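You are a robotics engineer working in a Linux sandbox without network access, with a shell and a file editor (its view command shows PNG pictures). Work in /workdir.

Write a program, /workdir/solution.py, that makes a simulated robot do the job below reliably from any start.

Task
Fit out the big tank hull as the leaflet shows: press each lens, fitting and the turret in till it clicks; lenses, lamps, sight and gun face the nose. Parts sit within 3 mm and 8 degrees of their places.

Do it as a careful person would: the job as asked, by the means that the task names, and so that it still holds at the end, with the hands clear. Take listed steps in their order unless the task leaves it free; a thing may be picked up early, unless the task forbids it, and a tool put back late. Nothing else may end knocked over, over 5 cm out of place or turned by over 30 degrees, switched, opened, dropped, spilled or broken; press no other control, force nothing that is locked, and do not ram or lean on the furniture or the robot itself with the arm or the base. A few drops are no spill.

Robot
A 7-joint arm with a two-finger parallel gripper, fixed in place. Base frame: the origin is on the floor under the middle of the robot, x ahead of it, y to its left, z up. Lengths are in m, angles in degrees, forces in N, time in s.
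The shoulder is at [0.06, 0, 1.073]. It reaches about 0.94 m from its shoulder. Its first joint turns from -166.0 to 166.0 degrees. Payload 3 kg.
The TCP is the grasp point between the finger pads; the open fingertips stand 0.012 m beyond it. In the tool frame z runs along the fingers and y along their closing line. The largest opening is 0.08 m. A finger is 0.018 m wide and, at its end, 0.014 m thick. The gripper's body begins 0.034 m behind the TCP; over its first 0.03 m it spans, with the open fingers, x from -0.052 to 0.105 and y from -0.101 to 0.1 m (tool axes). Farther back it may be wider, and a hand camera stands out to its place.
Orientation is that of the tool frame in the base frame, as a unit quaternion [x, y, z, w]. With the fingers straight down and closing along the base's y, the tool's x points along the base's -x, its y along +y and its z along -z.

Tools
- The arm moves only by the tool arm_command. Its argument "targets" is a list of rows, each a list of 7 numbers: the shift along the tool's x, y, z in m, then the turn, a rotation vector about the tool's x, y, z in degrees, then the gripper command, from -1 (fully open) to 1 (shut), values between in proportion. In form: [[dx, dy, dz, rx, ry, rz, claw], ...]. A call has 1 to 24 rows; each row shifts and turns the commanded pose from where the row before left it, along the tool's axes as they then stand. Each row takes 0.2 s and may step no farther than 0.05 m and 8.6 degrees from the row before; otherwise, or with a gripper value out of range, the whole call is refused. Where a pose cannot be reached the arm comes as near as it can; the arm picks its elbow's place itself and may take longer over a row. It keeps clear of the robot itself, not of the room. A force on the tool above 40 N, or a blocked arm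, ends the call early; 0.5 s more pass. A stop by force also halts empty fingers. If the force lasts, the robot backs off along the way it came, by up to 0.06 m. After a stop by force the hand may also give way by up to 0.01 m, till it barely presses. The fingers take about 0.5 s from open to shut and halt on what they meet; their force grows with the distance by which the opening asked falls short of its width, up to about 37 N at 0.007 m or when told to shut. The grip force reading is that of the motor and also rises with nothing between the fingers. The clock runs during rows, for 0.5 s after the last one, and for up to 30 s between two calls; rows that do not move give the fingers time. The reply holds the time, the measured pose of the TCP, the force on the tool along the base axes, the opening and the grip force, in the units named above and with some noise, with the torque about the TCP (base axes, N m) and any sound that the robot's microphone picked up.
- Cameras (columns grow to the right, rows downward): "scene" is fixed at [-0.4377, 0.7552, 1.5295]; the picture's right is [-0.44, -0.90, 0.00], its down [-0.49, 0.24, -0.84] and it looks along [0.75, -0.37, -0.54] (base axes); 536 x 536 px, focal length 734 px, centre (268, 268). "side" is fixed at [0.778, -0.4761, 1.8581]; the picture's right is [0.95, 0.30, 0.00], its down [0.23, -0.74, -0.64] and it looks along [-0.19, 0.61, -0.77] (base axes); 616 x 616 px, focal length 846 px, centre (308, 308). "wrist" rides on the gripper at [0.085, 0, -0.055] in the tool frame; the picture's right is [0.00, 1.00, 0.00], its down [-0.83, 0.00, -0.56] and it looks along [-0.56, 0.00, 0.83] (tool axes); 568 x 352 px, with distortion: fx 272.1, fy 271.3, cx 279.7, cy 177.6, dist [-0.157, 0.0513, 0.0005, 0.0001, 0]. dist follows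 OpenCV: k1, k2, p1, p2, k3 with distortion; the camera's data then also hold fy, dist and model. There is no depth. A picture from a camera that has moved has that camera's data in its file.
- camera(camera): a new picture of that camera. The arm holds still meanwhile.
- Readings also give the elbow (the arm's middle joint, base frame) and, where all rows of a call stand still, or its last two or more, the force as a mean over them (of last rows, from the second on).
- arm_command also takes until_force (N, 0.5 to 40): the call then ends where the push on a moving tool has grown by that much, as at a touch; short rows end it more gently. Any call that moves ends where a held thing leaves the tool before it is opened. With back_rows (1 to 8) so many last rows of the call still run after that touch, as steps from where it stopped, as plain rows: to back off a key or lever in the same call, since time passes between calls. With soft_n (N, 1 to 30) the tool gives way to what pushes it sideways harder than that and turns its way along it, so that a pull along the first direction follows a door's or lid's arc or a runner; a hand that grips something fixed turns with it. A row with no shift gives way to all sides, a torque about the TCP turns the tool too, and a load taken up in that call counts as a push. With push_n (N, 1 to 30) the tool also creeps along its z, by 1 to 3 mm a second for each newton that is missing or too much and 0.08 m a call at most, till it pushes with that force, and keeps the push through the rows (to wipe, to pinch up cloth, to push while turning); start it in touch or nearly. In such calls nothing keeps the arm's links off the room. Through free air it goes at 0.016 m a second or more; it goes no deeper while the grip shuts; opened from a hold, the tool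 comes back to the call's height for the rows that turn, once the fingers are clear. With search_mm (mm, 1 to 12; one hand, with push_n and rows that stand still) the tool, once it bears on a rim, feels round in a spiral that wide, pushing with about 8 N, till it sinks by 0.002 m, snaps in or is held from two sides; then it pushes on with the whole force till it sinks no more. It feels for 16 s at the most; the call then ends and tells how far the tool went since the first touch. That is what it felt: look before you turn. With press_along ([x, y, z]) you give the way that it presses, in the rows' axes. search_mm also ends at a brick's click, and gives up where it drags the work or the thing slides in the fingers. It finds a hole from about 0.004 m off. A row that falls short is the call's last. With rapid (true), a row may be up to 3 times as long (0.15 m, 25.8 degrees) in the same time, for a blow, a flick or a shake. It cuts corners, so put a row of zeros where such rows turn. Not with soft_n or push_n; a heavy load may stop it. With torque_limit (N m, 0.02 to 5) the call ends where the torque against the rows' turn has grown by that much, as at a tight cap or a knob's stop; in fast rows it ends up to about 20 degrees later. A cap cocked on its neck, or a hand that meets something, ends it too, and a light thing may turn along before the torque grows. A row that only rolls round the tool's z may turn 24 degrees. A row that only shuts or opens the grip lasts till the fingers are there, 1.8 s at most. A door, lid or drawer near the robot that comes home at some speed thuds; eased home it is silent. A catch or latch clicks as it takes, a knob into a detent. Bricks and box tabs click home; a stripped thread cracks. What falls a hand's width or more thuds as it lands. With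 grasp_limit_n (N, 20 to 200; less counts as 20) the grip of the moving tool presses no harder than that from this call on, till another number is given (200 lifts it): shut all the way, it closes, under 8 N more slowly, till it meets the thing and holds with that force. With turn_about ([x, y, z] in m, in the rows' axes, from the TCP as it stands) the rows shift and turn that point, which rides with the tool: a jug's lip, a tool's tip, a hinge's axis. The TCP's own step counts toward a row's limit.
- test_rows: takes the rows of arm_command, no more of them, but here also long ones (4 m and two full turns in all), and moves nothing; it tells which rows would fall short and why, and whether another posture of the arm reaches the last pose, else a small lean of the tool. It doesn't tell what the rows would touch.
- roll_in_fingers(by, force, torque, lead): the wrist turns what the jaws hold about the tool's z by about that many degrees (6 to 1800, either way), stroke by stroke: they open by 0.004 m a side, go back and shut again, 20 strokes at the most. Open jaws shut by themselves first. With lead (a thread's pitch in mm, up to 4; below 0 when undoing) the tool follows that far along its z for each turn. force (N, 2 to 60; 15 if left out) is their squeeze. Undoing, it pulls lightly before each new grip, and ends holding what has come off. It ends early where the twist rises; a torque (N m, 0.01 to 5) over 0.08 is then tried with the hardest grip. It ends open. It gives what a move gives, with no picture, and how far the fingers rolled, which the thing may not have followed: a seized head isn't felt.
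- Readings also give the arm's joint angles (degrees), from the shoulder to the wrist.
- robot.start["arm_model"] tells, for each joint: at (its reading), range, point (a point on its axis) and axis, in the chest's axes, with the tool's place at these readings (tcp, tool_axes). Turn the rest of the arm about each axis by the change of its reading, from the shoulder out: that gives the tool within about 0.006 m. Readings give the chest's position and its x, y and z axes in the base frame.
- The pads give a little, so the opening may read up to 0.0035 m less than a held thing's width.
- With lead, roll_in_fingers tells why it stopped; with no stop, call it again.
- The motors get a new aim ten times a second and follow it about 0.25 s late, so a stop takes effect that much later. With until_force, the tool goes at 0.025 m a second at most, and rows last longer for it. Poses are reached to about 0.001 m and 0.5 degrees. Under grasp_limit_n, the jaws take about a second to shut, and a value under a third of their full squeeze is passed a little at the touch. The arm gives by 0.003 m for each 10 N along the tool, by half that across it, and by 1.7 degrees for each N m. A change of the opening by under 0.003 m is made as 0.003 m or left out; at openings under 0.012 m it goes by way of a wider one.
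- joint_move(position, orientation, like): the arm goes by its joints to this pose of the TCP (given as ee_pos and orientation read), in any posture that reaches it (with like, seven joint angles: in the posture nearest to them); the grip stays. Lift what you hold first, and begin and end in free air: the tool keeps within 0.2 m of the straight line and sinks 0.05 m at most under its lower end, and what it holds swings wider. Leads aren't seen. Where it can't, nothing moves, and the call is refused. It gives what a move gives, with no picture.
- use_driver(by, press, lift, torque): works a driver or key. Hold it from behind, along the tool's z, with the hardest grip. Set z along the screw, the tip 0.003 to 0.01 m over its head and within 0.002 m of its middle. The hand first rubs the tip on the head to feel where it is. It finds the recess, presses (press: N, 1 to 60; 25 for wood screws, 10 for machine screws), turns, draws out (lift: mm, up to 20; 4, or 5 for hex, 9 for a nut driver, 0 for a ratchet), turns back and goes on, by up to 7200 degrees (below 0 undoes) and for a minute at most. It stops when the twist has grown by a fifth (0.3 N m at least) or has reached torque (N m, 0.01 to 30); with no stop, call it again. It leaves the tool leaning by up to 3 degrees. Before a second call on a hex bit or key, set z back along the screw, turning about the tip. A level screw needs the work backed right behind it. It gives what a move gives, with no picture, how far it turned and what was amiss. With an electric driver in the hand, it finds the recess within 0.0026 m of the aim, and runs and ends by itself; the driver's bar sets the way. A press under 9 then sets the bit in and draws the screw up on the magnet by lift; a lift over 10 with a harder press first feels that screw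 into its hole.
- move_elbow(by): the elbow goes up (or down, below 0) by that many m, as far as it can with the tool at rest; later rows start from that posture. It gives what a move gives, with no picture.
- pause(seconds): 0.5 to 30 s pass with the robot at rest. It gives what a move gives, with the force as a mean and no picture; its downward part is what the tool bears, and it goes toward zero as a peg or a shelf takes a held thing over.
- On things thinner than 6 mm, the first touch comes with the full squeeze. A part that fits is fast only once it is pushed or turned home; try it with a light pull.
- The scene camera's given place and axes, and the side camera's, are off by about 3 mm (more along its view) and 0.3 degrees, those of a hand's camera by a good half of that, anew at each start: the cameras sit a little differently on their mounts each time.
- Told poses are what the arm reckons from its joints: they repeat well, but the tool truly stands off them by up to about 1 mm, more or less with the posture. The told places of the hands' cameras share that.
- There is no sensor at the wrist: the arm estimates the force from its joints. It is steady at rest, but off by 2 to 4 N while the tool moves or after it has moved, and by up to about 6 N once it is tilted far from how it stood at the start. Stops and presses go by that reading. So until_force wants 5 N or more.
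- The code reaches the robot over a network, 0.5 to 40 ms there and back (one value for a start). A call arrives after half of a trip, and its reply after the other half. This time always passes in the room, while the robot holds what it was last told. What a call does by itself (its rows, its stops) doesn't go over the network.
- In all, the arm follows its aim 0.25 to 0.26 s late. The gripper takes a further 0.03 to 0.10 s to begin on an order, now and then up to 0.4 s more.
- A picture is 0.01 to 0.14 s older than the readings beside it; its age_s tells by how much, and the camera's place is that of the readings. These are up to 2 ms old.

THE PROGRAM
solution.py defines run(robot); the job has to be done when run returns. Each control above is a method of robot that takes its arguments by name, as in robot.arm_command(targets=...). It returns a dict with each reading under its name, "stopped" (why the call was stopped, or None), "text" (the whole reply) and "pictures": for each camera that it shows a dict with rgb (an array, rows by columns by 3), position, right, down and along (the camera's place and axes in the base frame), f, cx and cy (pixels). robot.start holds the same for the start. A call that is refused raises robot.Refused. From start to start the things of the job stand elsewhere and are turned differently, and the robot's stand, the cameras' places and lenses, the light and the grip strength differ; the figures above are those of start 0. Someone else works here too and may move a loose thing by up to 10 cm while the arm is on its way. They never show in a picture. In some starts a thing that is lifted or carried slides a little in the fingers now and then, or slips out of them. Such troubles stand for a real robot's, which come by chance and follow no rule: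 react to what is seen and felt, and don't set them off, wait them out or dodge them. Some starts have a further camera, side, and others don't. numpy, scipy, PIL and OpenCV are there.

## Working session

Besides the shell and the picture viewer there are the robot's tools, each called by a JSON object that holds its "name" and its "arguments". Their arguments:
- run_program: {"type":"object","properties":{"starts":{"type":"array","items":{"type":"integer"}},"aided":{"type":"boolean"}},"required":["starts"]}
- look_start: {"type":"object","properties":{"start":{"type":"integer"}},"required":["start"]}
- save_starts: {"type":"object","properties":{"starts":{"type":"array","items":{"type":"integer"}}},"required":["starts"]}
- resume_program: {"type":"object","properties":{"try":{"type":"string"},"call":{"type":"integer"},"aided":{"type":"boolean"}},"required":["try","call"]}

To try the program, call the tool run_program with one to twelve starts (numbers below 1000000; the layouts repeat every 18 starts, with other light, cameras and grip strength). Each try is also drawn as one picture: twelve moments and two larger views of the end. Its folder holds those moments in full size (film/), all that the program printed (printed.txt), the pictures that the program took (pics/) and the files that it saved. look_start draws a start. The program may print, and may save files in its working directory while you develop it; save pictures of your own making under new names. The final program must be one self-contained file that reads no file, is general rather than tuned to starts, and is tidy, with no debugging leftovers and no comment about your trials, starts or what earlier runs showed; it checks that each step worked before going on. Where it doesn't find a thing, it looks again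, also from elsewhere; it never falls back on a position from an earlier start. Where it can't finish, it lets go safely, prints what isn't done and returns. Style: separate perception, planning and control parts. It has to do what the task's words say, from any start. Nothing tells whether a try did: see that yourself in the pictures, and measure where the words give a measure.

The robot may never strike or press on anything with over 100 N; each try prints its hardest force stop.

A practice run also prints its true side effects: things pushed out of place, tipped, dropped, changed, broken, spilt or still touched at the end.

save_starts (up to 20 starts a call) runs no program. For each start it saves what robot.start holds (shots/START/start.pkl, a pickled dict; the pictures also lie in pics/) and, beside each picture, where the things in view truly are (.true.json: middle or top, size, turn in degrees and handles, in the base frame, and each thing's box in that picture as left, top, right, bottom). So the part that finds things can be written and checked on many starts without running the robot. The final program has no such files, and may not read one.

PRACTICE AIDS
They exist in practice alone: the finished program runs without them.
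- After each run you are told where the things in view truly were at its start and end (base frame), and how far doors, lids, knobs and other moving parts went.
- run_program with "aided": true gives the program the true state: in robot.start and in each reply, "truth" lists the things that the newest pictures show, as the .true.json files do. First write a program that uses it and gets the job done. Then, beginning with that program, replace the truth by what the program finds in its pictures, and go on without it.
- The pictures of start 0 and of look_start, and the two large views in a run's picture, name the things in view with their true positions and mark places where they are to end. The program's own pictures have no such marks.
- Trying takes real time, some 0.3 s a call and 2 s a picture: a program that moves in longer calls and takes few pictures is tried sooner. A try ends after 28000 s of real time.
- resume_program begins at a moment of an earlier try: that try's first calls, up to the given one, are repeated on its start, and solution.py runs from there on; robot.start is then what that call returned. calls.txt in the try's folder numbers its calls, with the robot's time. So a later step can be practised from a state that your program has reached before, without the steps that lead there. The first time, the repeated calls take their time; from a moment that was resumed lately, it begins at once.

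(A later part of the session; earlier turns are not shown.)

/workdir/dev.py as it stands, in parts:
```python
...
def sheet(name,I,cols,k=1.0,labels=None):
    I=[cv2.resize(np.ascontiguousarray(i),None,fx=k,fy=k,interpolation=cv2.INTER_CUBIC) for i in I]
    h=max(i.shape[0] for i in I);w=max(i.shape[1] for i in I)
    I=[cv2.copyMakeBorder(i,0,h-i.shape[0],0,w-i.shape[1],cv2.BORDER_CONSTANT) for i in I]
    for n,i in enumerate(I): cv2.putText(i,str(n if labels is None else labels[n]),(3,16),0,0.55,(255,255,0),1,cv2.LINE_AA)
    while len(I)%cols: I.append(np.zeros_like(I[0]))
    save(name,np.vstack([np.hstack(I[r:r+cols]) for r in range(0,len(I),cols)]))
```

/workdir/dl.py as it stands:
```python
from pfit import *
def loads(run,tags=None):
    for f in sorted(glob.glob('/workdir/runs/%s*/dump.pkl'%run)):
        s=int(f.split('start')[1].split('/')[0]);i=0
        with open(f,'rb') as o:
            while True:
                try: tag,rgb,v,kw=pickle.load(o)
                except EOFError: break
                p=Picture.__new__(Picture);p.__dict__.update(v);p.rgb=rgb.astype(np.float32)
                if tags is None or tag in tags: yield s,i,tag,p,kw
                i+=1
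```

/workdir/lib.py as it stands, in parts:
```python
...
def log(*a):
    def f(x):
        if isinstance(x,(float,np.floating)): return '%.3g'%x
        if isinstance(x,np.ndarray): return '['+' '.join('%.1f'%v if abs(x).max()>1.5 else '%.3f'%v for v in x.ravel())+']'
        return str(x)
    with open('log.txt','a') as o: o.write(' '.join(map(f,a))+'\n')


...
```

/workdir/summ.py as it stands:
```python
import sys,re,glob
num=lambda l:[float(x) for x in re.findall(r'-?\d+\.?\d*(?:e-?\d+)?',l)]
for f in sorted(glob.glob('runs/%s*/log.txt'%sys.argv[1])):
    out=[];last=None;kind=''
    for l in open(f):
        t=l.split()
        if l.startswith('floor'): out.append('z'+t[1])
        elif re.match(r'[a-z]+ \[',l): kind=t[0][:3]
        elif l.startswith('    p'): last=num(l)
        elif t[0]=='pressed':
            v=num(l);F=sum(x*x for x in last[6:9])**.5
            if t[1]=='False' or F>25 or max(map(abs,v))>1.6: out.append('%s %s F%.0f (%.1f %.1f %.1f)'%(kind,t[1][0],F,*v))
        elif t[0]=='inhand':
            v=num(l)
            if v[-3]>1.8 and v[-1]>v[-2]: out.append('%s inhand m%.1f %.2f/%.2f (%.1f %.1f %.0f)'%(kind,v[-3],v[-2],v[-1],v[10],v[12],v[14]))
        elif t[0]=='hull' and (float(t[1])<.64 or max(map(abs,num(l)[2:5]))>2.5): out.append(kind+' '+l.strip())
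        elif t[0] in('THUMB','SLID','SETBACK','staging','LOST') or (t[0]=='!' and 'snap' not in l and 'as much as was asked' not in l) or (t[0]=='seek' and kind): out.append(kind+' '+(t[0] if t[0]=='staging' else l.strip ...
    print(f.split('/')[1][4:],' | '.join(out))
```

{"name": "run_program", "arguments": {"starts": [100,101,102,103,104,105,106,107,108,109,110,111]}}

```text
start 100: the program ran to its end; ended at 450 s after 404 calls; force stops 0; side effects: none; picture: runs/020_start100/film.png
truly, at the start (base frame, m): big tank hull middle [0.669, 0.305, 0.769], turned 149.0 degrees; foil lens block middle [0.463, 0.387, 0.752], turned -35.0 degrees; foil lens block middle [0.7, 0.066, 0.752], turned -51.0 degrees; model headlamp middle [0.405, 0.434, 0.753], turned -47.0 degrees; model headlamp middle [0.742, 0.023, 0.753], turned -35.0 degrees; big stowage locker middle [0.513, 0.449, 0.752], turned -36.0 degrees; big stowage locker middle [0.746, 0.119, 0.752], turned -49.0 degrees; engine grille middle [0.447, 0.503, 0.752], turned -44.0 degrees; engine grille middle [0.804, 0.166, 0.752], turned -41.0 degrees; model fuel drum middle [0.563, 0.519, 0.756], turned -33.0 degrees; model fuel drum middle [0.854, 0.213, 0.756], turned -50.0 degrees; big gun turret middle [0.874, 0.078, 0.767], turned -45.0 degrees; foil gun sight middle [0.786, -0.025, 0.753], turned -50.0 degrees; round cupola middle [0.501, 0.569, 0.751], turned -39.0 degrees; blue kitting tray middle [0.481, 0.481, 0.747], turned -39.0 degrees
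truly, at the end (base frame, m): big tank hull middle [0.669, 0.305, 0.769], turned 149.0 degrees; foil lens block middle [0.677, 0.369, 0.8], turned 148.0 degrees; foil lens block middle [0.721, 0.342, 0.8], turned 149.0 degrees; model headlamp middle [0.674, 0.403, 0.8], turned 149.0 degrees; model headlamp middle [0.753, 0.355, 0.8], turned 149.0 degrees; big stowage locker middle [0.627, 0.333, 0.801], turned -31.0 degrees; big stowage locker middle [0.713, 0.281, 0.801], turned -31.0 degrees; engine grille middle [0.62, 0.267, 0.8], turned -31.0 degrees; engine grille middle [0.658, 0.245, 0.8], turned -31.0 degrees; model fuel drum middle [0.598, 0.228, 0.797], turned -31.0 degrees; model fuel drum middle [0.633, 0.207, 0.797], turned -31.0 degrees; big gun turret middle [0.699, 0.355, 0.804], turned 149.0 degrees; foil gun sight middle [0.689, 0.317, 0.827], turned 149.0 degrees; round cupola middle [0.657, 0.307, 0.825], turned -69.0 degrees; leaflet middle [0.826, 0.472, 0.883], turned -45.0 degrees; blue kitting tray middle [0.481, 0.481, 0.747], turned -39.0 degrees
missing: []

start 101: the program ran to its end; ended at 460 s after 526 calls; force stops 0; side effects: none; picture: runs/020_start101/film.png
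truly, at the start (base frame, m): big tank hull middle [0.674, 0.337, 0.769], turned -44.0 degrees; foil lens block middle [0.491, 0.422, 0.752], turned -45.0 degrees; foil lens block middle [0.723, 0.161, 0.752], turned -45.0 degrees; model headlamp middle [0.441, 0.478, 0.753], turned -57.0 degrees; model headlamp middle [0.77, 0.123, 0.753], turned -29.0 degrees; big stowage locker middle [0.551, 0.475, 0.752], turned -46.0 degrees; big stowage locker middle [0.763, 0.219, 0.752], turned -43.0 degrees; engine grille middle [0.494, 0.538, 0.752], turned -54.0 degrees; engine grille middle [0.816, 0.272, 0.752], turned -35.0 degrees; model fuel drum middle [0.611, 0.535, 0.756], turned -43.0 degrees; model fuel drum middle [0.86, 0.324, 0.756], turned -44.0 degrees; big gun turret middle [0.895, 0.192, 0.767], turned -39.0 degrees; foil gun sight middle [0.819, 0.08, 0.753], turned -44.0 degrees; round cupola middle [0.558, 0.595, 0.751], turned -49.0 degrees
truly, at the end (base frame, m): big tank hull middle [0.673, 0.336, 0.769], turned -44.0 degrees; foil lens block middle [0.614, 0.313, 0.8], turned -44.0 degrees; foil lens block middle [0.651, 0.277, 0.8], turned -44.0 degrees; model headlamp middle [0.58, 0.307, 0.8], turned -44.0 degrees; model headlamp middle [0.646, 0.243, 0.8], turned -44.0 degrees; big stowage locker middle [0.635, 0.37, 0.801], turned -44.0 degrees; big stowage locker middle [0.708, 0.3, 0.801], turned -44.0 degrees; engine grille middle [0.697, 0.393, 0.8], turned -44.0 degrees; engine grille middle [0.729, 0.363, 0.8], turned -44.0 degrees; model fuel drum middle [0.729, 0.425, 0.797], turned -44.0 degrees; model fuel drum middle [0.759, 0.396, 0.797], turned -44.0 degrees; big gun turret middle [0.632, 0.295, 0.804], turned -45.0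 degrees; foil gun sight middle [0.651, 0.33, 0.827], turned -44.0 degrees; round cupola middle [0.684, 0.332, 0.825], turned -48.0 degrees; blue kitting tray middle [0.839, 0.202, 0.747], turned -39.0 degrees; blue kitting tray middle [0.525, 0.512, 0.747], turned -49.0 degrees
missing: []

start 102: the program ran to its end; ended at 355 s after 379 calls; force stops 0; side effects: none; picture: runs/020_start102/film.png
truly, at the start (base frame, m): big tank hull middle [0.612, 0.403, 0.769], turned -61.0 degrees; foil lens block middle [0.399, 0.435, 0.752], turned -33.0 degrees; foil lens block middle [0.65, 0.179, 0.752], turned -53.0 degrees; model headlamp middle [0.339, 0.48, 0.753], turned -45.0 degrees; model headlamp middle [0.691, 0.135, 0.753], turned -37.0 degrees; big stowage locker middle [0.447, 0.499, 0.752], turned -34.0 degrees; big stowage locker middle [0.697, 0.231, 0.752], turned -51.0 degrees; engine grille middle [0.379, 0.55, 0.752], turned -42.0 degrees; engine grille middle [0.757, 0.277, 0.752], turned -43.0 degrees; model fuel drum middle [0.494, 0.57, 0.756], turned -31.0 degrees; model fuel drum middle [0.808, 0.322, 0.756], turned -52.0 degrees; big gun turret middle [0.825, 0.186, 0.767], turned -47.0 degrees; foil gun sight middle [0.734, 0.086, 0.753], turned -52.0 degrees; round cupola middle [0.43, 0.618, 0.751], turned -37.0 degrees
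truly, at the end (base frame, m): big tank hull middle [0.61, 0.402, 0.769], turned -61.0 degrees; foil lens block middle [0.547, 0.397, 0.8], turned -60.0 degrees; foil lens block middle [0.572, 0.351, 0.8], turned -61.0 degrees; model headlamp middle [0.512, 0.4, 0.8], turned -60.0 degrees; model headlamp middle [0.557, 0.32, 0.8], turned -61.0 degrees; big stowage locker middle [0.584, 0.445, 0.801], turned -61.0 degrees; big stowage locker middle [0.633, 0.357, 0.801], turned -61.0 degrees; engine grille middle [0.65, 0.449, 0.8], turned -62.0 degrees; engine grille middle [0.671, 0.411, 0.8], turned -61.0 degrees; model fuel drum middle [0.69, 0.47, 0.797], turned 119.0 degrees; model fuel drum middle [0.71, 0.434, 0.797], turned -61.0 degrees; big gun turret middle [0.56, 0.374, 0.804], turned -61.0 degrees; foil gun sight middle [0.587, 0.402, 0.827], turned -61.0 degrees; round cupola middle [0.619, 0.395, 0.825], turned -47.0 degrees; leaflet middle [0.796, 0.554, 0.883], turned -45.0 degrees; blue kitting tray middle [0.414, 0.53, 0.747], turned -37.0 degrees
missing: []

start 103: the program ran to its end; ended at 379 s after 364 calls; force stops 0; side effects: none; picture: runs/020_start103/film.png
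truly, at the start (base frame, m): big tank hull middle [0.636, 0.348, 0.769], turned 124.0 degrees; foil lens block middle [0.406, 0.448, 0.752], turned -57.0 degrees; foil lens block middle [0.698, 0.172, 0.752], turned -66.0 degrees; model headlamp middle [0.37, 0.513, 0.753], turned -69.0 degrees; model headlamp middle [0.728, 0.12, 0.753], turned -50.0 degrees; big stowage locker middle [0.476, 0.487, 0.752], turned -58.0 degrees; big stowage locker middle [0.756, 0.211, 0.752], turned -64.0 degrees; engine grille middle [0.435, 0.561, 0.752], turned -66.0 degrees; engine grille middle [0.825, 0.242, 0.752], turned -56.0 degrees; model fuel drum middle [0.548, 0.533, 0.756], turned -55.0 degrees; model fuel drum middle [0.884, 0.275, 0.756], turned -65.0 degrees; big gun turret middle [0.87, 0.139, 0.767], turned -60.0 degrees; foil gun sight middle [0.758, 0.062, 0.753], turned -65.0 degrees; round cupola middle [0.509, 0.603, 0.751], turned -61.0 degrees
truly, at the end (base frame, m): big tank hull middle [0.636, 0.349, 0.769], turned 124.0 degrees; foil lens block middle [0.669, 0.403, 0.8], turned 125.0 degrees; foil lens block middle [0.698, 0.36, 0.8], turned 124.0 degrees; model headlamp middle [0.681, 0.435, 0.8], turned 124.0 degrees; model headlamp middle [0.733, 0.359, 0.8], turned 124.0 degrees; big stowage locker middle [0.609, 0.391, 0.801], turned -55.0 degrees; big stowage locker middle [0.666, 0.308, 0.801], turned -56.0 degrees; engine grille middle [0.575, 0.334, 0.8], turned -56.0 degrees; engine grille middle [0.6, 0.298, 0.8], turned -56.0 degrees; model fuel drum middle [0.539, 0.308, 0.797], turned -56.0 degrees; model fuel drum middle [0.563, 0.273, 0.797], turned 124.0 degrees; big gun turret middle [0.683, 0.381, 0.804], turned 124.0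 degrees; foil gun sight middle [0.658, 0.351, 0.827], turned 124.0 degrees; round cupola middle [0.626, 0.355, 0.825], turned -84.0 degrees; leaflet middle [0.826, 0.543, 0.883], turned -45.0 degrees; blue kitting tray middle [0.458, 0.529, 0.747], turned -61.0 degrees
missing: []

start 104: the program ran to its end; ended at 351 s after 366 calls; force stops 0; side effects: none; picture: runs/020_start104/film.png
truly, at the start (base frame, m): big tank hull middle [0.633, 0.341, 0.769], turned -44.0 degrees; foil lens block middle [0.486, 0.441, 0.752], turned -26.0 degrees; foil lens block middle [0.675, 0.126, 0.752], turned -52.0 degrees; model headlamp middle [0.421, 0.478, 0.753], turned -38.0 degrees; model headlamp middle [0.717, 0.083, 0.753], turned -36.0 degrees; big stowage locker middle [0.526, 0.51, 0.752], turned -27.0 degrees; big stowage locker middle [0.722, 0.178, 0.752], turned -50.0 degrees; engine grille middle [0.452, 0.552, 0.752], turned -35.0 degrees; engine grille middle [0.782, 0.224, 0.752], turned -42.0 degrees; model fuel drum middle [0.564, 0.587, 0.756], turned -24.0 degrees; model fuel drum middle [0.832, 0.27, 0.756], turned -51.0 degrees; big gun turret middle [0.85, 0.135, 0.767], turned -46.0 degrees; foil gun sight middle [0.759, 0.034, 0.753], turned -51.0 degrees; round cupola middle [0.494, 0.626, 0.751], turned -30.0 degrees; blue kitting tray middle [0.489, 0.537, 0.747], turned -30.0 degrees
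truly, at the end (base frame, m): big tank hull middle [0.633, 0.34, 0.769], turned -45.0 degrees; foil lens block middle [0.574, 0.317, 0.8], turned -44.0 degrees; foil lens block middle [0.611, 0.281, 0.8], turned -45.0 degrees; model headlamp middle [0.54, 0.311, 0.8], turned -44.0 degrees; model headlamp middle [0.605, 0.247, 0.8], turned -44.0 degrees; big stowage locker middle [0.596, 0.374, 0.801], turned -45.0 degrees; big stowage locker middle [0.667, 0.303, 0.801], turned -45.0 degrees; engine grille middle [0.658, 0.397, 0.8], turned -45.0 degrees; engine grille middle [0.689, 0.366, 0.8], turned -44.0 degrees; model fuel drum middle [0.69, 0.428, 0.797], turned -45.0 degrees; model fuel drum middle [0.72, 0.399, 0.797], turned -45.0 degrees; big gun turret middle [0.592, 0.299, 0.804], turned -45.0 degrees; foil gun sight middle [0.611, 0.334, 0.827], turned -44.0 degrees; round cupola middle [0.644, 0.335, 0.825], turned -24.0 degrees; blue kitting tray middle [0.489, 0.537, 0.747], turned -30.0 degrees; blue kitting tray middle [0.796, 0.152, 0.747], turned -46.0 degrees
Setback: the locker has slid in the fingers
missing: []

start 105: the program ran to its end; ended at 380 s after 352 calls; force stops 0; side effects: none; picture: runs/020_start105/film.png
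truly, at the start (base frame, m): big tank hull middle [0.616, 0.327, 0.769], turned 136.0 degrees; foil lens block middle [0.457, 0.421, 0.752], turned -20.0 degrees; foil lens block middle [0.665, 0.169, 0.752], turned -47.0 degrees; model headlamp middle [0.388, 0.451, 0.753], turned -32.0 degrees; model headlamp middle [0.711, 0.13, 0.753], turned -31.0 degrees; big stowage locker middle [0.489, 0.494, 0.752], turned -21.0 degrees; big stowage locker middle [0.707, 0.226, 0.752], turned -45.0 degrees; engine grille middle [0.412, 0.528, 0.752], turned -29.0 degrees; engine grille middle [0.762, 0.277, 0.752], turned -37.0 degrees; model fuel drum middle [0.519, 0.574, 0.756], turned -18.0 degrees; model fuel drum middle [0.808, 0.328, 0.756], turned -46.0 degrees; big gun turret middle [0.838, 0.195, 0.767], turned -41.0 degrees; foil gun sight middle [0.758, 0.086, 0.753], turned -46.0 degrees; round cupola middle [0.446, 0.606, 0.751], turned -24.0 degrees; blue kitting tray middle [0.45, 0.517, 0.747], turned -24.0 degrees
truly, at the end (base frame, m): big tank hull middle [0.617, 0.327, 0.769], turned 135.0 degrees; foil lens block middle [0.639, 0.386, 0.8], turned 135.0 degrees; foil lens block middle [0.676, 0.35, 0.8], turned 136.0 degrees; model headlamp middle [0.644, 0.42, 0.8], turned 136.0 degrees; model headlamp middle [0.71, 0.355, 0.8], turned 135.0 degrees; big stowage locker middle [0.582, 0.363, 0.801], turned -45.0 degrees; big stowage locker middle [0.654, 0.293, 0.801], turned -45.0 degrees; engine grille middle [0.56, 0.301, 0.8], turned -44.0 degrees; engine grille middle [0.591, 0.27, 0.8], turned -44.0 degrees; model fuel drum middle [0.529, 0.268, 0.797], turned -44.0 degrees; model fuel drum middle [0.559, 0.238, 0.797], turned -44.0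 degrees; big gun turret middle [0.657, 0.368, 0.804], turned 135.0 degrees; foil gun sight middle [0.638, 0.333, 0.827], turned 135.0 degrees; round cupola middle [0.606, 0.331, 0.825], turned -28.0 degrees; blue kitting tray middle [0.783, 0.207, 0.747], turned -41.0 degrees; blue kitting tray middle [0.45, 0.517, 0.747], turned -24.0 degrees
Setback: the lens was not where it had been
Setback: the lens was not where it had been
missing: []

start 106: the program ran to its end; ended at 364 s after 371 calls; force stops 0; side effects: none; picture: runs/020_start106/film.png
truly, at the start (base frame, m): big tank hull middle [0.612, 0.26, 0.769], turned -46.0 degrees; foil lens block middle [0.455, 0.37, 0.752], turned -34.0 degrees; foil lens block middle [0.658, 0.0, 0.752], turned -47.0 degrees; model headlamp middle [0.396, 0.417, 0.753], turned -46.0 degrees; model headlamp middle [0.704, -0.039, 0.753], turned -31.0 degrees; big stowage locker middle [0.505, 0.433, 0.752], turned -35.0 degrees; big stowage locker middle [0.7, 0.056, 0.752], turned -45.0 degrees; engine grille middle [0.438, 0.486, 0.752], turned -43.0 degrees; engine grille middle [0.755, 0.108, 0.752], turned -37.0 degrees; model fuel drum middle [0.554, 0.503, 0.756], turned -32.0 degrees; model fuel drum middle [0.801, 0.158, 0.756], turned -46.0 degrees; big gun turret middle [0.831, 0.025, 0.767], turned -41.0 degrees; foil gun sight middle [0.751, -0.084, 0.753], turned -46.0 degrees; round cupola middle [0.491, 0.552, 0.751], turned -38.0 degrees
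truly, at the end (base frame, m): big tank hull middle [0.611, 0.259, 0.769], turned -47.0 degrees; foil lens block middle [0.551, 0.238, 0.8], turned -47.0 degrees; foil lens block middle [0.587, 0.2, 0.8], turned -47.0 degrees; model headlamp middle [0.517, 0.233, 0.8], turned -46.0 degrees; model headlamp middle [0.58, 0.166, 0.8], turned -46.0 degrees; big stowage locker middle [0.575, 0.294, 0.801], turned -47.0 degrees; big stowage locker middle [0.644, 0.221, 0.801], turned -47.0 degrees; engine grille middle [0.638, 0.315, 0.8], turned -47.0 degrees; engine grille middle [0.668, 0.283, 0.8], turned -46.0 degrees; model fuel drum middle [0.671, 0.345, 0.797], turned -47.0 degrees; model fuel drum middle [0.7, 0.314, 0.797], turned -46.0 degrees; big gun turret middle [0.569, 0.219, 0.804], turned -46.0 degrees; foil gun sight middle [0.589, 0.253, 0.827], turned -47.0 degrees; round cupola middle [0.622, 0.254, 0.825], turned -62.0 degrees; leaflet middle [0.894, 0.298, 0.883], turned -46.0 degrees; blue kitting tray middle [0.473, 0.465, 0.747], turned -38.0 degrees
Setback: the grille has slid in the fingers
Setback: the drum has slid in the fingers
missing: []

start 107: the program ran to its end; ended at 332 s after 348 calls; force stops 0; side effects: none; picture: runs/020_start107/film.png
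truly, at the start (base frame, m): big tank hull middle [0.623, 0.342, 0.769], turned -41.0 degrees; foil lens block middle [0.444, 0.389, 0.752], turned -45.0 degrees; foil lens block middle [0.68, 0.156, 0.752], turned -45.0 degrees; model headlamp middle [0.395, 0.446, 0.753], turned -57.0 degrees; model headlamp middle [0.726, 0.118, 0.753], turned -29.0 degrees; big stowage locker middle [0.504, 0.441, 0.752], turned -46.0 degrees; big stowage locker middle [0.72, 0.214, 0.752], turned -43.0 degrees; engine grille middle [0.449, 0.505, 0.752], turned -54.0 degrees; engine grille middle [0.774, 0.267, 0.752], turned -35.0 degrees; model fuel drum middle [0.565, 0.5, 0.756], turned -43.0 degrees; model fuel drum middle [0.818, 0.318, 0.756], turned -44.0 degrees; big gun turret middle [0.852, 0.186, 0.767], turned -39.0 degrees; foil gun sight middle [0.775, 0.075, 0.753], turned -44.0 degrees; round cupola middle [0.513, 0.561, 0.751], turned -49.0 degrees; blue kitting tray middle [0.479, 0.478, 0.747], turned -49.0 degrees
truly, at the end (base frame, m): big tank hull middle [0.623, 0.342, 0.769], turned -41.0 degrees; foil lens block middle [0.565, 0.315, 0.8], turned -41.0 degrees; foil lens block middle [0.604, 0.281, 0.8], turned -41.0 degrees; model headlamp middle [0.532, 0.307, 0.8], turned -41.0 degrees; model headlamp middle [0.601, 0.247, 0.8], turned -41.0 degrees; big stowage locker middle [0.584, 0.373, 0.801], turned 139.0 degrees; big stowage locker middle [0.66, 0.307, 0.801], turned -40.0 degrees; engine grille middle [0.644, 0.4, 0.8], turned -42.0 degrees; engine grille middle [0.678, 0.371, 0.8], turned -41.0 degrees; model fuel drum middle [0.675, 0.433, 0.797], turned 139.0 degrees; model fuel drum middle [0.706, 0.406, 0.797], turned -41.0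 degrees; big gun turret middle [0.585, 0.298, 0.804], turned -41.0 degrees; foil gun sight middle [0.602, 0.334, 0.827], turned -41.0 degrees; round cupola middle [0.634, 0.338, 0.825], turned -60.0 degrees; blue kitting tray middle [0.479, 0.478, 0.747], turned -49.0 degrees; blue kitting tray middle [0.797, 0.197, 0.747], turned -39.0 degrees
missing: []

start 108: the program ran to its end; ended at 336 s after 344 calls; force stops 0; side effects: none; picture: runs/020_start108/film.png
truly, at the start (base frame, m): big tank hull middle [0.57, 0.363, 0.769], turned -37.0 degrees; foil lens block middle [0.358, 0.473, 0.752], turned -61.0 degrees; foil lens block middle [0.647, 0.147, 0.752], turned -51.0 degrees; model headlamp middle [0.326, 0.541, 0.753], turned -73.0 degrees; model headlamp middle [0.69, 0.105, 0.753], turned -35.0 degrees; big stowage locker middle [0.43, 0.507, 0.752], turned -62.0 degrees; big stowage locker middle [0.693, 0.2, 0.752], turned -49.0 degrees; engine grille middle [0.394, 0.584, 0.752], turned -70.0 degrees; engine grille middle [0.751, 0.248, 0.752], turned -41.0 degrees; model fuel drum middle [0.505, 0.548, 0.756], turned -59.0 degrees; model fuel drum middle [0.8, 0.295, 0.756], turned -50.0 degrees; big gun turret middle [0.822, 0.16, 0.767], turned -45.0 degrees; foil gun sight middle [0.734, 0.057, 0.753], turned -50.0 degrees; round cupola middle [0.471, 0.621, 0.751], turned -65.0 degrees; blue kitting tray middle [0.415, 0.55, 0.747], turned -65.0 degrees
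truly, at the end (base frame, m): big tank hull middle [0.57, 0.363, 0.769], turned -37.0 degrees; foil lens block middle [0.514, 0.333, 0.8], turned -37.0 degrees; foil lens block middle [0.556, 0.301, 0.8], turned -37.0 degrees; model headlamp middle [0.482, 0.322, 0.8], turned -37.0 degrees; model headlamp middle [0.555, 0.267, 0.8], turned -37.0 degrees; big stowage locker middle [0.529, 0.392, 0.801], turned -37.0 degrees; big stowage locker middle [0.609, 0.331, 0.801], turned -37.0 degrees; engine grille middle [0.588, 0.423, 0.8], turned -37.0 degrees; engine grille middle [0.623, 0.396, 0.8], turned -37.0 degrees; model fuel drum middle [0.616, 0.458, 0.797], turned 142.0 degrees; model fuel drum middle [0.649, 0.432, 0.797], turned -38.0 degrees; big gun turret middle [0.535, 0.317, 0.804], turned -37.0 degrees; foil gun sight middle [0.55, 0.354, 0.827], turned -37.0 degrees; round cupola middle [0.582, 0.36, 0.825], turned -51.0 degrees; blue kitting tray middle [0.415, 0.55, 0.747], turned -65.0 degrees; leaflet middle [0.794, 0.554, 0.883], turned -46.0 degrees
missing: []

start 109: the program ran to its end; ended at 365 s after 355 calls; force stops 0; side effects: none; picture: runs/020_start109/film.png
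truly, at the start (base frame, m): big tank hull middle [0.606, 0.281, 0.769], turned 131.0 degrees; foil lens block middle [0.457, 0.378, 0.752], turned -45.0 degrees; foil lens block middle [0.647, 0.105, 0.752], turned -48.0 degrees; model headlamp middle [0.408, 0.434, 0.753], turned -57.0 degrees; model headlamp middle [0.691, 0.065, 0.753], turned -32.0 degrees; big stowage locker middle [0.517, 0.431, 0.752], turned -46.0 degrees; big stowage locker middle [0.69, 0.161, 0.752], turned -46.0 degrees; engine grille middle [0.461, 0.495, 0.752], turned -54.0 degrees; engine grille middle [0.746, 0.211, 0.752], turned -38.0 degrees; model fuel drum middle [0.578, 0.491, 0.756], turned -43.0 degrees; model fuel drum middle [0.792, 0.26, 0.756], turned -47.0 degrees; big gun turret middle [0.82, 0.127, 0.767], turned -42.0 degrees; foil gun sight middle [0.738, 0.02, 0.753], turned -47.0 degrees; round cupola middle [0.525, 0.551, 0.751], turned -49.0 degrees; blue kitting tray middle [0.491, 0.468, 0.747], turned -49.0 degrees
truly, at the end (base frame, m): big tank hull middle [0.631, 0.367, 0.769], turned 130.0 degrees; foil lens block middle [0.658, 0.424, 0.8], turned 130.0 degrees; foil lens block middle [0.692, 0.385, 0.8], turned 130.0 degrees; model headlamp middle [0.666, 0.458, 0.8], turned 130.0 degrees; model headlamp middle [0.726, 0.387, 0.8], turned 130.0 degrees; big stowage locker middle [0.6, 0.406, 0.801], turned -49.0 degrees; big stowage locker middle [0.665, 0.33, 0.801], turned -50.0 degrees; engine grille middle [0.572, 0.346, 0.8], turned -49.0 degrees; engine grille middle [0.601, 0.312, 0.8], turned -50.0 degrees; model fuel drum middle [0.539, 0.316, 0.797], turned -50.0 degrees; model fuel drum middle [0.566, 0.284, 0.797], turned -50.0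 degrees; big gun turret middle [0.675, 0.404, 0.804], turned 130.0 degrees; foil gun sight middle [0.653, 0.371, 0.827], turned 130.0 degrees; round cupola middle [0.62, 0.372, 0.825], turned -57.0 degrees; blue kitting tray middle [0.491, 0.468, 0.747], turned -49.0 degrees; leaflet middle [0.871, 0.426, 0.883], turned -43.0 degrees
missing: []

start 110: the program ran to its end; ended at 325 s after 342 calls; force stops 0; side effects: none; picture: runs/020_start110/film.png
truly, at the start (base frame, m): big tank hull middle [0.26, 0.604, 0.769], turned 10.0 degrees; foil lens block middle [0.07, 0.523, 0.752], turned 5.0 degrees; foil lens block middle [0.46, 0.489, 0.752], turned 0.0 degrees; model headlamp middle [-0.005, 0.521, 0.753], turned -7.0 degrees; model headlamp middle [0.52, 0.495, 0.753], turned 16.0 degrees; big stowage locker middle [0.069, 0.603, 0.752], turned 4.0 degrees; big stowage locker middle [0.448, 0.558, 0.752], turned 2.0 degrees; engine grille middle [-0.016, 0.601, 0.752], turned -4.0 degrees; engine grille middle [0.449, 0.634, 0.752], turned 10.0 degrees; model fuel drum middle [0.062, 0.688, 0.756], turned 7.0 degrees; model fuel drum middle [0.444, 0.701, 0.756], turned 1.0 degrees; big gun turret middle [0.562, 0.632, 0.767], turned 6.0 degrees; foil gun sight middle [0.585, 0.498, 0.753], turned 1.0 degrees; round cupola middle [-0.018, 0.686, 0.751], turned 1.0 degrees; blue kitting tray middle [0.514, 0.6, 0.747], turned 6.0 degrees
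truly, at the end (base frame, m): big tank hull middle [0.259, 0.603, 0.769], turned 10.0 degrees; foil lens block middle [0.244, 0.542, 0.8], turned 11.0 degrees; foil lens block middle [0.295, 0.551, 0.8], turned 10.0 degrees; model headlamp middle [0.229, 0.511, 0.8], turned 10.0 degrees; model headlamp middle [0.32, 0.527, 0.8], turned 10.0 degrees; big stowage locker middle [0.21, 0.592, 0.801], turned 10.0 degrees; big stowage locker middle [0.309, 0.61, 0.801], turned 10.0 degrees; engine grille middle [0.227, 0.656, 0.8], turned 10.0 degrees; engine grille middle [0.271, 0.664, 0.8], turned 11.0 degrees; model fuel drum middle [0.22, 0.701, 0.797], turned 10.0 degrees; model fuel drum middle [0.262, 0.708, 0.797], turned 10.0 degrees; big gun turret middle [0.27, 0.547, 0.804], turned 10.0 degrees; foil gun sight middle [0.252, 0.582, 0.827], turned 9.0 degrees; round cupola middle [0.27, 0.61, 0.825], turned -38.0 degrees; leaflet middle [0.234, 0.857, 0.883], turned 2.0 degrees; blue kitting tray middle [0.024, 0.607, 0.747], turned 1.0 degrees
missing: []

start 111: the program ran to its end; ended at 457 s after 396 calls; force stops 0; side effects: none; picture: runs/020_start111/film.png
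truly, at the start (base frame, m): big tank hull middle [0.609, 0.222, 0.769], turned -47.0 degrees; foil lens block middle [0.364, 0.304, 0.752], turned -40.0 degrees; foil lens block middle [0.663, 0.001, 0.752], turned -43.0 degrees; model headlamp middle [0.31, 0.356, 0.753], turned -52.0 degrees; model headlamp middle [0.711, -0.035, 0.753], turned -27.0 degrees; big stowage locker middle [0.42, 0.361, 0.752], turned -41.0 degrees; big stowage locker middle [0.702, 0.06, 0.752], turned -41.0 degrees; engine grille middle [0.359, 0.42, 0.752], turned -49.0 degrees; engine grille middle [0.753, 0.115, 0.752], turned -33.0 degrees; model fuel drum middle [0.475, 0.425, 0.756], turned -38.0 degrees; model fuel drum middle [0.796, 0.168, 0.756], turned -42.0 degrees; big gun turret middle [0.835, 0.037, 0.767], turned -37.0 degrees; foil gun sight middle [0.762, -0.077, 0.753], turned -42.0 degrees; round cupola middle [0.418, 0.481, 0.751], turned -44.0 degrees; blue kitting tray middle [0.391, 0.396, 0.747], turned -44.0 degrees
truly, at the end (base frame, m): big tank hull middle [0.609, 0.223, 0.769], turned -47.0 degrees; foil lens block middle [0.549, 0.202, 0.8], turned -46.0 degrees; foil lens block middle [0.585, 0.164, 0.8], turned -47.0 degrees; model headlamp middle [0.31, 0.356, 0.753], turned -52.0 degrees; model headlamp middle [0.711, -0.035, 0.753], turned -27.0 degrees; big stowage locker middle [0.573, 0.258, 0.801], turned -47.0 degrees; big stowage locker middle [0.642, 0.185, 0.801], turned -47.0 degrees; engine grille middle [0.636, 0.278, 0.8], turned -47.0 degrees; engine grille middle [0.666, 0.246, 0.8], turned -47.0 degrees; model fuel drum middle [0.67, 0.309, 0.797], turned -46.0 degrees; model fuel drum middle [0.698, 0.278, 0.797], turned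 -47.0 degrees; big gun turret middle [0.567, 0.183, 0.804], turned -47.0 degrees; foil gun sight middle [0.587, 0.217, 0.827], turned -47.0 degrees; round cupola middle [0.62, 0.217, 0.825], turned -43.0 degrees; leaflet middle [0.773, 0.438, 0.883], turned -42.0 degrees; blue kitting tray middle [0.779, 0.046, 0.747], turned -37.0 degrees
Setback: the lamp was not where it had been
Setback: no grasp suits the lamp
Setback: no grasp suits the lamp
Setback: no loose lamp was found
missing: ['lamp', 'lamp']
```

```bash
cd /workdir && sed -i "s/        elif t\[0\]=='inhand':/        elif t[0]=='inhand':\n            v=num(l)\n            if v[0]<.3 or abs(v[1])>=3: out.append('%s inhand %s'%(kind,v))\n        elif 0:/" summ.py && python summ.py 020 | cut -c1-330; grep -v "^    " runs/020_start111/log.txt | head -42 | cut -c1-200; head -12 runs/020_start109/log.txt | cut -c1-150
```

```text
start100 z741.3 | len staging | lam staging | tur staging | sig staging
start101 z742.3 | tur staging | tur ! None pop | tur THUMB turret False [-0.414 0.490 -0.052] | tur THUMB grille False [0.819 -1.485 0.264] | tur THUMB grille False [-1.085 1.114 0.522] | tur THUMB locker True [0.368 -0.075 -0.237] | tur THUMB locker False [0.860 -0.583 0.557] | tur THUMB lens False [0.8 -1.7 -0.4] | tur THUMB l
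start102 z741.4 | gri F F32 (0.4 0.1 -0.1) | gri THUMB grille True [0.195 0.885 0.059]
start103 z741.0 | tur staging | tur hull 0.6 235 [0.580 -0.681 0.190] z 741.6 | tur hull 0.6 235 [0.585 -0.684 0.195] z 741.6
start104 z741.2 | loc inhand [0.365, -3.0, 0.407] | loc SETBACK the locker has slid in the fingers
start105 z741.2 | len SETBACK the lens was not where it had been | len SETBACK the lens was not where it had been
start106 z741.5 | gri inhand [0.495, -6.0, 0.587] | gri SETBACK the grille has slid in the fingers | dru inhand [0.249, -4.0, 0.446] | dru SETBACK the drum has slid in the fingers
start107 z741.4
start108 z741.2
start109 z741.3 | len hull 0.252 155 [1.4 3.5 -0.8] z 740.3 | len hull 0.312 154 [2.6 4.4 -0.9] z 740.2 | len seek hull 0.755 [0.632 0.367 0.742] 130 | len inhand [0.286, 2.0, 0.323] | lam inhand [0.285, -1.0, 0.297]
start110 z741.1
start111 z741.5 | lam SETBACK the lamp was not where it had been | lam SETBACK no grasp suits the lamp | lam SETBACK no grasp suits the lamp | lam staging | lam SETBACK no loose lamp was found
seek hull 0.808 [0.608 0.222 0.743] -46.8
  hull 0.921 380 [0.076 -0.273 -1.124] z 741.5
  hull 0.837 349 [0.025 0.178 0.101] z 741.6
  hull 0.885 286 [-0.190 0.291 -0.132] z 741.4
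floor 741.5 [0.776 0.048 0.743] [0.404 0.407 0.743]
  stock +grille 0.80 +drum 0.76 +locker 0.73 +lamp 0.72 +lens 0.64 +cupola 0.53
  stock drum 0.86 cupola 0.71
  stock +turret 0.71 +grille 0.79 +drum 0.78 +locker 0.73 +sight 0.70 +lamp 0.68 +lens 0.65
  stock turret 0.82 grille 0.88 drum 0.85
lens [663.2 1.1 745.2] (1, 0.016, 0)
  stock grille 0.70 locker 0.80 sight 0.67 lamp 0.61 lens 0.55
  close look 0.553 1.11 0.964 [664.0 0.3 745.2] -43.5 [10.8 32.4 -10.5 115.1 10.4 33.0 -52.5]
  gripped 14.9 [0.001 -0.058 0.050] [0.030 -0.361 -0.046] [0.0 0.5 1.6]
  inhand 0.521 0 0.521
  hull 0.882 127 [0.345 -0.493 0.394] z 741.8
  lined up 0.899 0.172 [27.6 24.6 -9.6 127.3 8.3 28.3 -31.5]
  ! None snap
  pressed True [0.057 0.435 -0.786]
lens [364.1 303.7 745.2] (3, 0.016, 0)
  stock locker 0.68 lamp 0.64 lens 0.53
  close look 0.528 0.407 0.642 [363.7 303.7 745.2] -41.2 [46.9 12.5 -1.6 150.4 1.7 17.1 -5.7]
  gripped 14.9 [0.781 0.713 0.412] [0.256 -0.010 0.028] [-0.800 0.800 0.200]
  inhand 0.608 0 0.608
  hull 0.857 230 [-0.212 0.183 0.127] z 742.0
  lined up 0.332 0.11 [31.7 19.9 -8.8 132.0 7.2 28.1 -26.1]
  ! None snap
  pressed True [0.984 0.911 -0.565]
lamp [711.3 -35.5 745.3] (2, 0.014, 0)
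  stock grille 0.66 sight 0.61 -lamp 0.26
  close look 0.261 3.97 180 [709.3 -38.9 745.3] 153 [5.7 38.8 -9.4 103.0 9.2 38.8 -71.7]
  stock -turret 0.00 locker 0.66 grille 0.77 sight 0.66 +turret 0.66
  stock turret 0.68 grille 0.72 drum 0.72 locker 0.81 sight 0.71 +lamp 0.46
SETBACK the lamp was not where it had been
lamp [711.5 -35.5 745.3] None
  stock turret 0.65 locker 0.68 grille 0.74 drum 0.65 sight 0.68 lamp 0.41
SETBACK no grasp suits the lamp
lamp [711.6 -35.2 745.3] None
  stock turret 0.64 grille 0.77 locker 0.68 sight 0.66 drum 0.65 lamp 0.38 +lamp 0.44
SETBACK no grasp suits the lamp
lamp [823.4 115.8 745.2] None
  staging [823.4 15.8 745.3] 0.014
  stock grille 0.85 drum 0.88 -lamp 0.10
seek hull 0.891 [0.607 0.281 0.742] 131
  hull 0.852 392 [0.177 0.059 -0.060] z 741.8
  hull 0.863 322 [-0.100 0.141 -0.510] z 741.3
  hull 0.895 220 [0.141 0.297 -0.162] z 741.1
floor 741.3 [0.764 0.140 0.742] [0.492 0.466 0.742]
  stock +turret 0.72 +drum 0.83 +locker 0.72 +grille 0.70 +lens 0.67 +sight 0.66 +lamp 0.65
  stock turret 0.80 drum 0.85 grille 0.87
  stock +drum 0.82 +grille 0.80 +locker 0.73 +lamp 0.62 +lens 0.60 +cupola 0.56
  stock drum 0.83 grille 0.92 cupola 0.79
lens [646.1 105.3 745.0] (9, 0.016, 0)
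  stock grille 0.74 locker 0.77 lens 0.52 sight 0.63 lamp 0.73
  close look 0.52 0.387 2.15 [646.5 105.2 745.0] -47.6 [19.2 31.3 -8.8 117.0 8.3 32.3 -35.6]
```

```bash
cd /workdir && cat > a1.py <<'E'
from dl import *
L=[p for s,i,t,p,kw in loads('020_start111',('search',))]
print(len(L))
dev.sheet('a1',[p.rgb.astype(np.uint8) for p in L[:4]],2)
E
python a1.py
```

```text
48
```

View /workdir/v/a1.png

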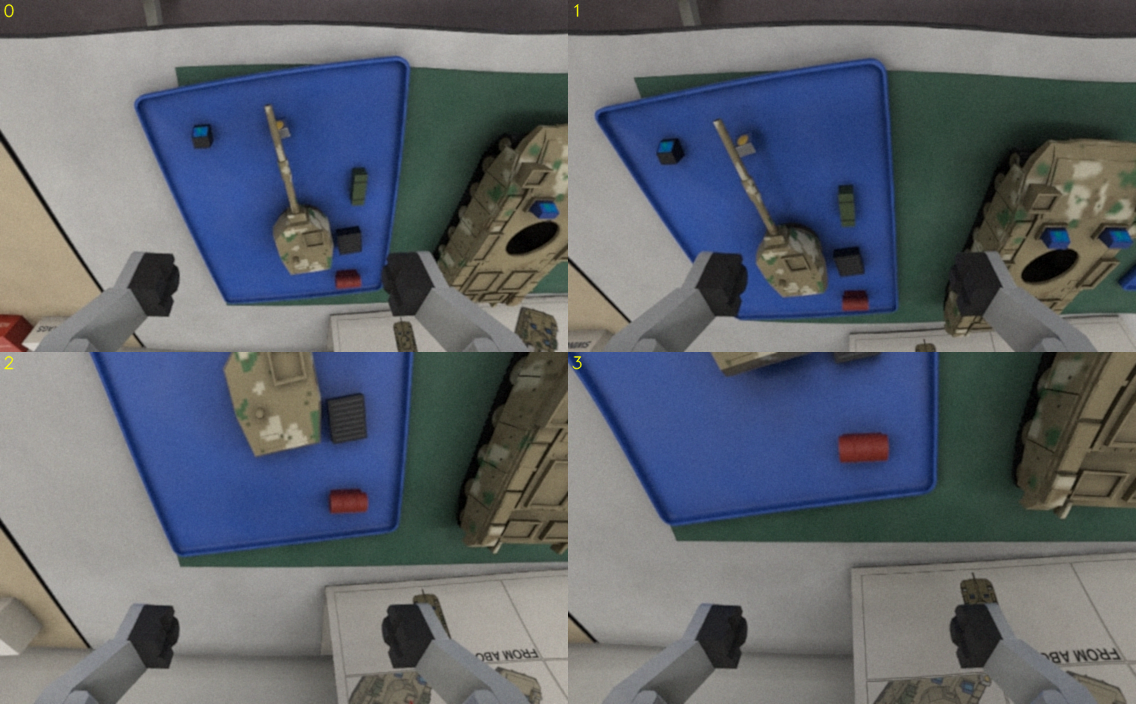

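```bash
cd /workdir && grep -n -B16 -A3 "pop" runs/020_start101/log.txt | cut -c1-150; grep THUMB runs/020_start101/log.txt; grep -h -A40 "^turret" runs/020*/log.txt | grep -E "pressed|gripped" | head -0; python - <<'E'
import glob,re
for f in sorted(glob.glob('/workdir/runs/0[12][079]_*/log.txt')):
    L=open(f).read().split('\n');k=None;last=''
    for l in L:
        if re.match(r'[a-z]+ \[',l): k=l
        if l.startswith('    p'): last=l
        if k and k.startswith('turret') and l.startswith('  pressed True'): print(f.split('/')[3][9:],k.split('] ')[1],l[15:],last.split('] ')[2]+']',end=' ; ')
E
```

```text
220-    p [0.0 0.0 -3.2] [0.3 0.1 -3.8] [1.400 -1.000 0.800] 54.3
221-    p [0.0 0.0 -4.8] [0.5 -0.2 -5.1] [0.4 -1.1 2.3] 54.3
222-    p [0.0 0.0 -6.4] [0.4 -0.1 -7.4] [0.200 -0.200 1.500] 54.3
223-    p [0.0 0.0 -8.0] [0.2 0.0 -8.7] [-0.3 -1.3 2.6] 54.3
224-    p [0.0 0.0 -9.6] [0.1 0.0 -10.1] [0.500 -0.500 1.400] 54.3
225-    p [0.0 0.0 -11.2] [0.3 -0.3 -11.5] [0.7 -1.3 1.6] 54.3
226-    p [0.0 0.0 -12.8] [0.5 -0.1 -12.3] [0.7 -1.0 3.5] 54.3
227-    p [0.1 -0.1 -14.4] [0.6 -0.1 -12.3] [0.0 -1.4 6.1] 54.3
228-    p [0.1 -0.2 -16.0] [0.8 0.0 -12.4] [-1.2 -2.2 9.5] 54.3
229-    p [-0.1 -0.5 -17.6] [0.9 0.0 -12.5] [-2.2 -2.8 11.5] 54.3
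230-    p [-0.3 -0.7 -19.2] [0.9 -0.1 -12.6] [-0.3 -1.7 14.0] 54.3
231-    p [-0.3 -0.9 -20.8] [1.0 0.0 -12.8] [-1.6 -2.1 17.3] 54.3
232-  ! None snap
233-    p [-0.5 -1.1 -22.4] [1.0 0.1 -13.1] [-3.9 -3.2 19.7] 54.3
234-    eased [0.7 -0.4 -13.4] [-0.1 -1.8 3.9]
235-  pressed True [0.411 -0.136 -0.541]
236:  ! None pop
237-  hull 0.724 587 [0.423 -0.093 0.430] z 742.6
238-    p [0.0 0.0 -1.6] [0.100 0.100 -1.400] [-0.200 -0.400 -0.800] 0
239-    p [0.0 0.0 -3.2] [0.0 0.0 -3.0] [0.200 0.100 0.500] 0
  THUMB turret False [-0.414 0.490 -0.052]
  THUMB grille False [0.819 -1.485 0.264]
  THUMB grille False [-1.085 1.114 0.522]
  THUMB locker True [0.368 -0.075 -0.237]
  THUMB locker False [0.860 -0.583 0.557]
  THUMB lens False [0.8 -1.7 -0.4]
  THUMB lens False [0.044 -0.752 -0.014]
55 (13, 0.0545, 14) [2.9 2.4 -0.0] [0.7 1.6 19.5] ; 56 (18, 0.0545, 31) [0.528 0.069 -0.449] [-0.5 -1.4 18.9] ; 57 (8, 0.0545, 14) [-0.470 -0.417 -0.033] [-1.6 0.5 19.1] ; 59 (16, 0.0545, 31) [-0.139 0.429 -0.630] [-1.3 -2.8 19.9] ; 60 (6, 0.0545, 14) [-0.199 -0.090 0.569] [-3.2 1.7 20.2] ; 63 (1, 0.0545, 0) [-0.196 -0.107 -0.178] [0.0 -5.4 21.6] ; 66 (10, 0.0545, 20) [-0.285 -0.126 -0.280] [-5.3 -4.1 22.9] ; 67 (32, 0.0545, 26) [-0.347 -0.172 -0.011] [-3.6 -3.7 22.2] ; 68 (16, 0.0545, 26) [0.034 0.412 -0.140] [-3.0 0.0 17.1] ; 69 (20, 0.0545, 31) [-0.073 -0.109 -0.433] [-4.0 -4.6 23.2] ; 70 (7, 0.0545, 14) [0.233 0.094 -0.348] [-5.7 -1.5 20.3] ; 72 (9, 0.0545, 14) [-0.863 -1.028 -0.096] [-4.3 -2.0 17.3] ; 73 (13, 0.0545, 14) [0.321 0.313 -0.266] [-3.5 -2.2 19.7] ; 74 (26, 0.0545, 31) [-0.466 0.189 -0.372] [-3.2 -1.9 19.7] ; 75 (8, 0.0545, 14) [-0.116 0.101 0.220] [-2.6 -0.8 16.5] ; 76 (7, 0.0545, 0) [0.529 -0.009 -0.973] [-2.2 -1.6 20.0] ; 77 (1, 0.0545, 0) [-0.137 -0.151 -0.151] [-2.7 -6.3 20.3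] ; 78 (6, 0.0545, 14) [-0.308 0.126 -0.085] [-8.0 3.2 28.5] ; 79 (1, 0.0545, 0) [-0.216 -0.042 -0.384] [-6.7 -4.6 21.2] ; 82 (4, 0.0545, 0) [-0.650 0.500 -0.613] [-4.7 -3.0 18.0] ; 83 (1, 0.0545, 0) [0.120 0.209 0.094] [-3.5 -1.4 19.7] ; 85 (3, 0.0545, 0) [0.358 0.527 -0.086] [-1.4 -0.8 16.6] ; 89 (24, 0.0545, 31) [-0.745 -0.206 -0.187] [-3.0 0.5 18.4] ; 100 (4, 0.0545, 0) [0.267 0.428 -0.639] [-2.4 -1.6 18.5] ; 101 (1, 0.0545, 0) [0.411 -0.136 -0.541] [-3.9 -3.2 19.7] ; 102 (10, 0.0545, 20) [-0.058 0.484 -0.524] [-0.7 0.5 15.9] ; 103 (3, 0.0545, 0) [0.206 0.108 -0.585] [-3.5 -0.9 18.3] ; 104 (16, 0.0545, 26) [-0.125 -0.051 0.172] [-1.0 -0.6 17.0] ; 105 (20, 0.0545, 31) [-0.532 -0.575 -0.284] [-5.1 -2.6 22.2] ; 106 (7, 0.0545, 14) [-0.046 -0.051 -0.577] [-5.6 -3.6 19.2] ; 107 (24, 0.0545, 31) [0.095 0.284 -0.340] [-2.1 0.8 19.7] ; 108 (9, 0.0545, 14) [-0.574 -0.578 0.616] [-3.5 -1.2 18.4] ; 109 (12, 0.0545, 14) [0.284 -0.118 -0.177] [-3.2 -2.9 17.9] ; 110 (18, 0.0545, 31) [-0.221 0.401 -0.649] [0.7 -3.3 21.1] ; 111 (1, 0.0545, 0) [-0.426 -0.366 0.564] [-5.0 -2.7 19.0] ; 
```

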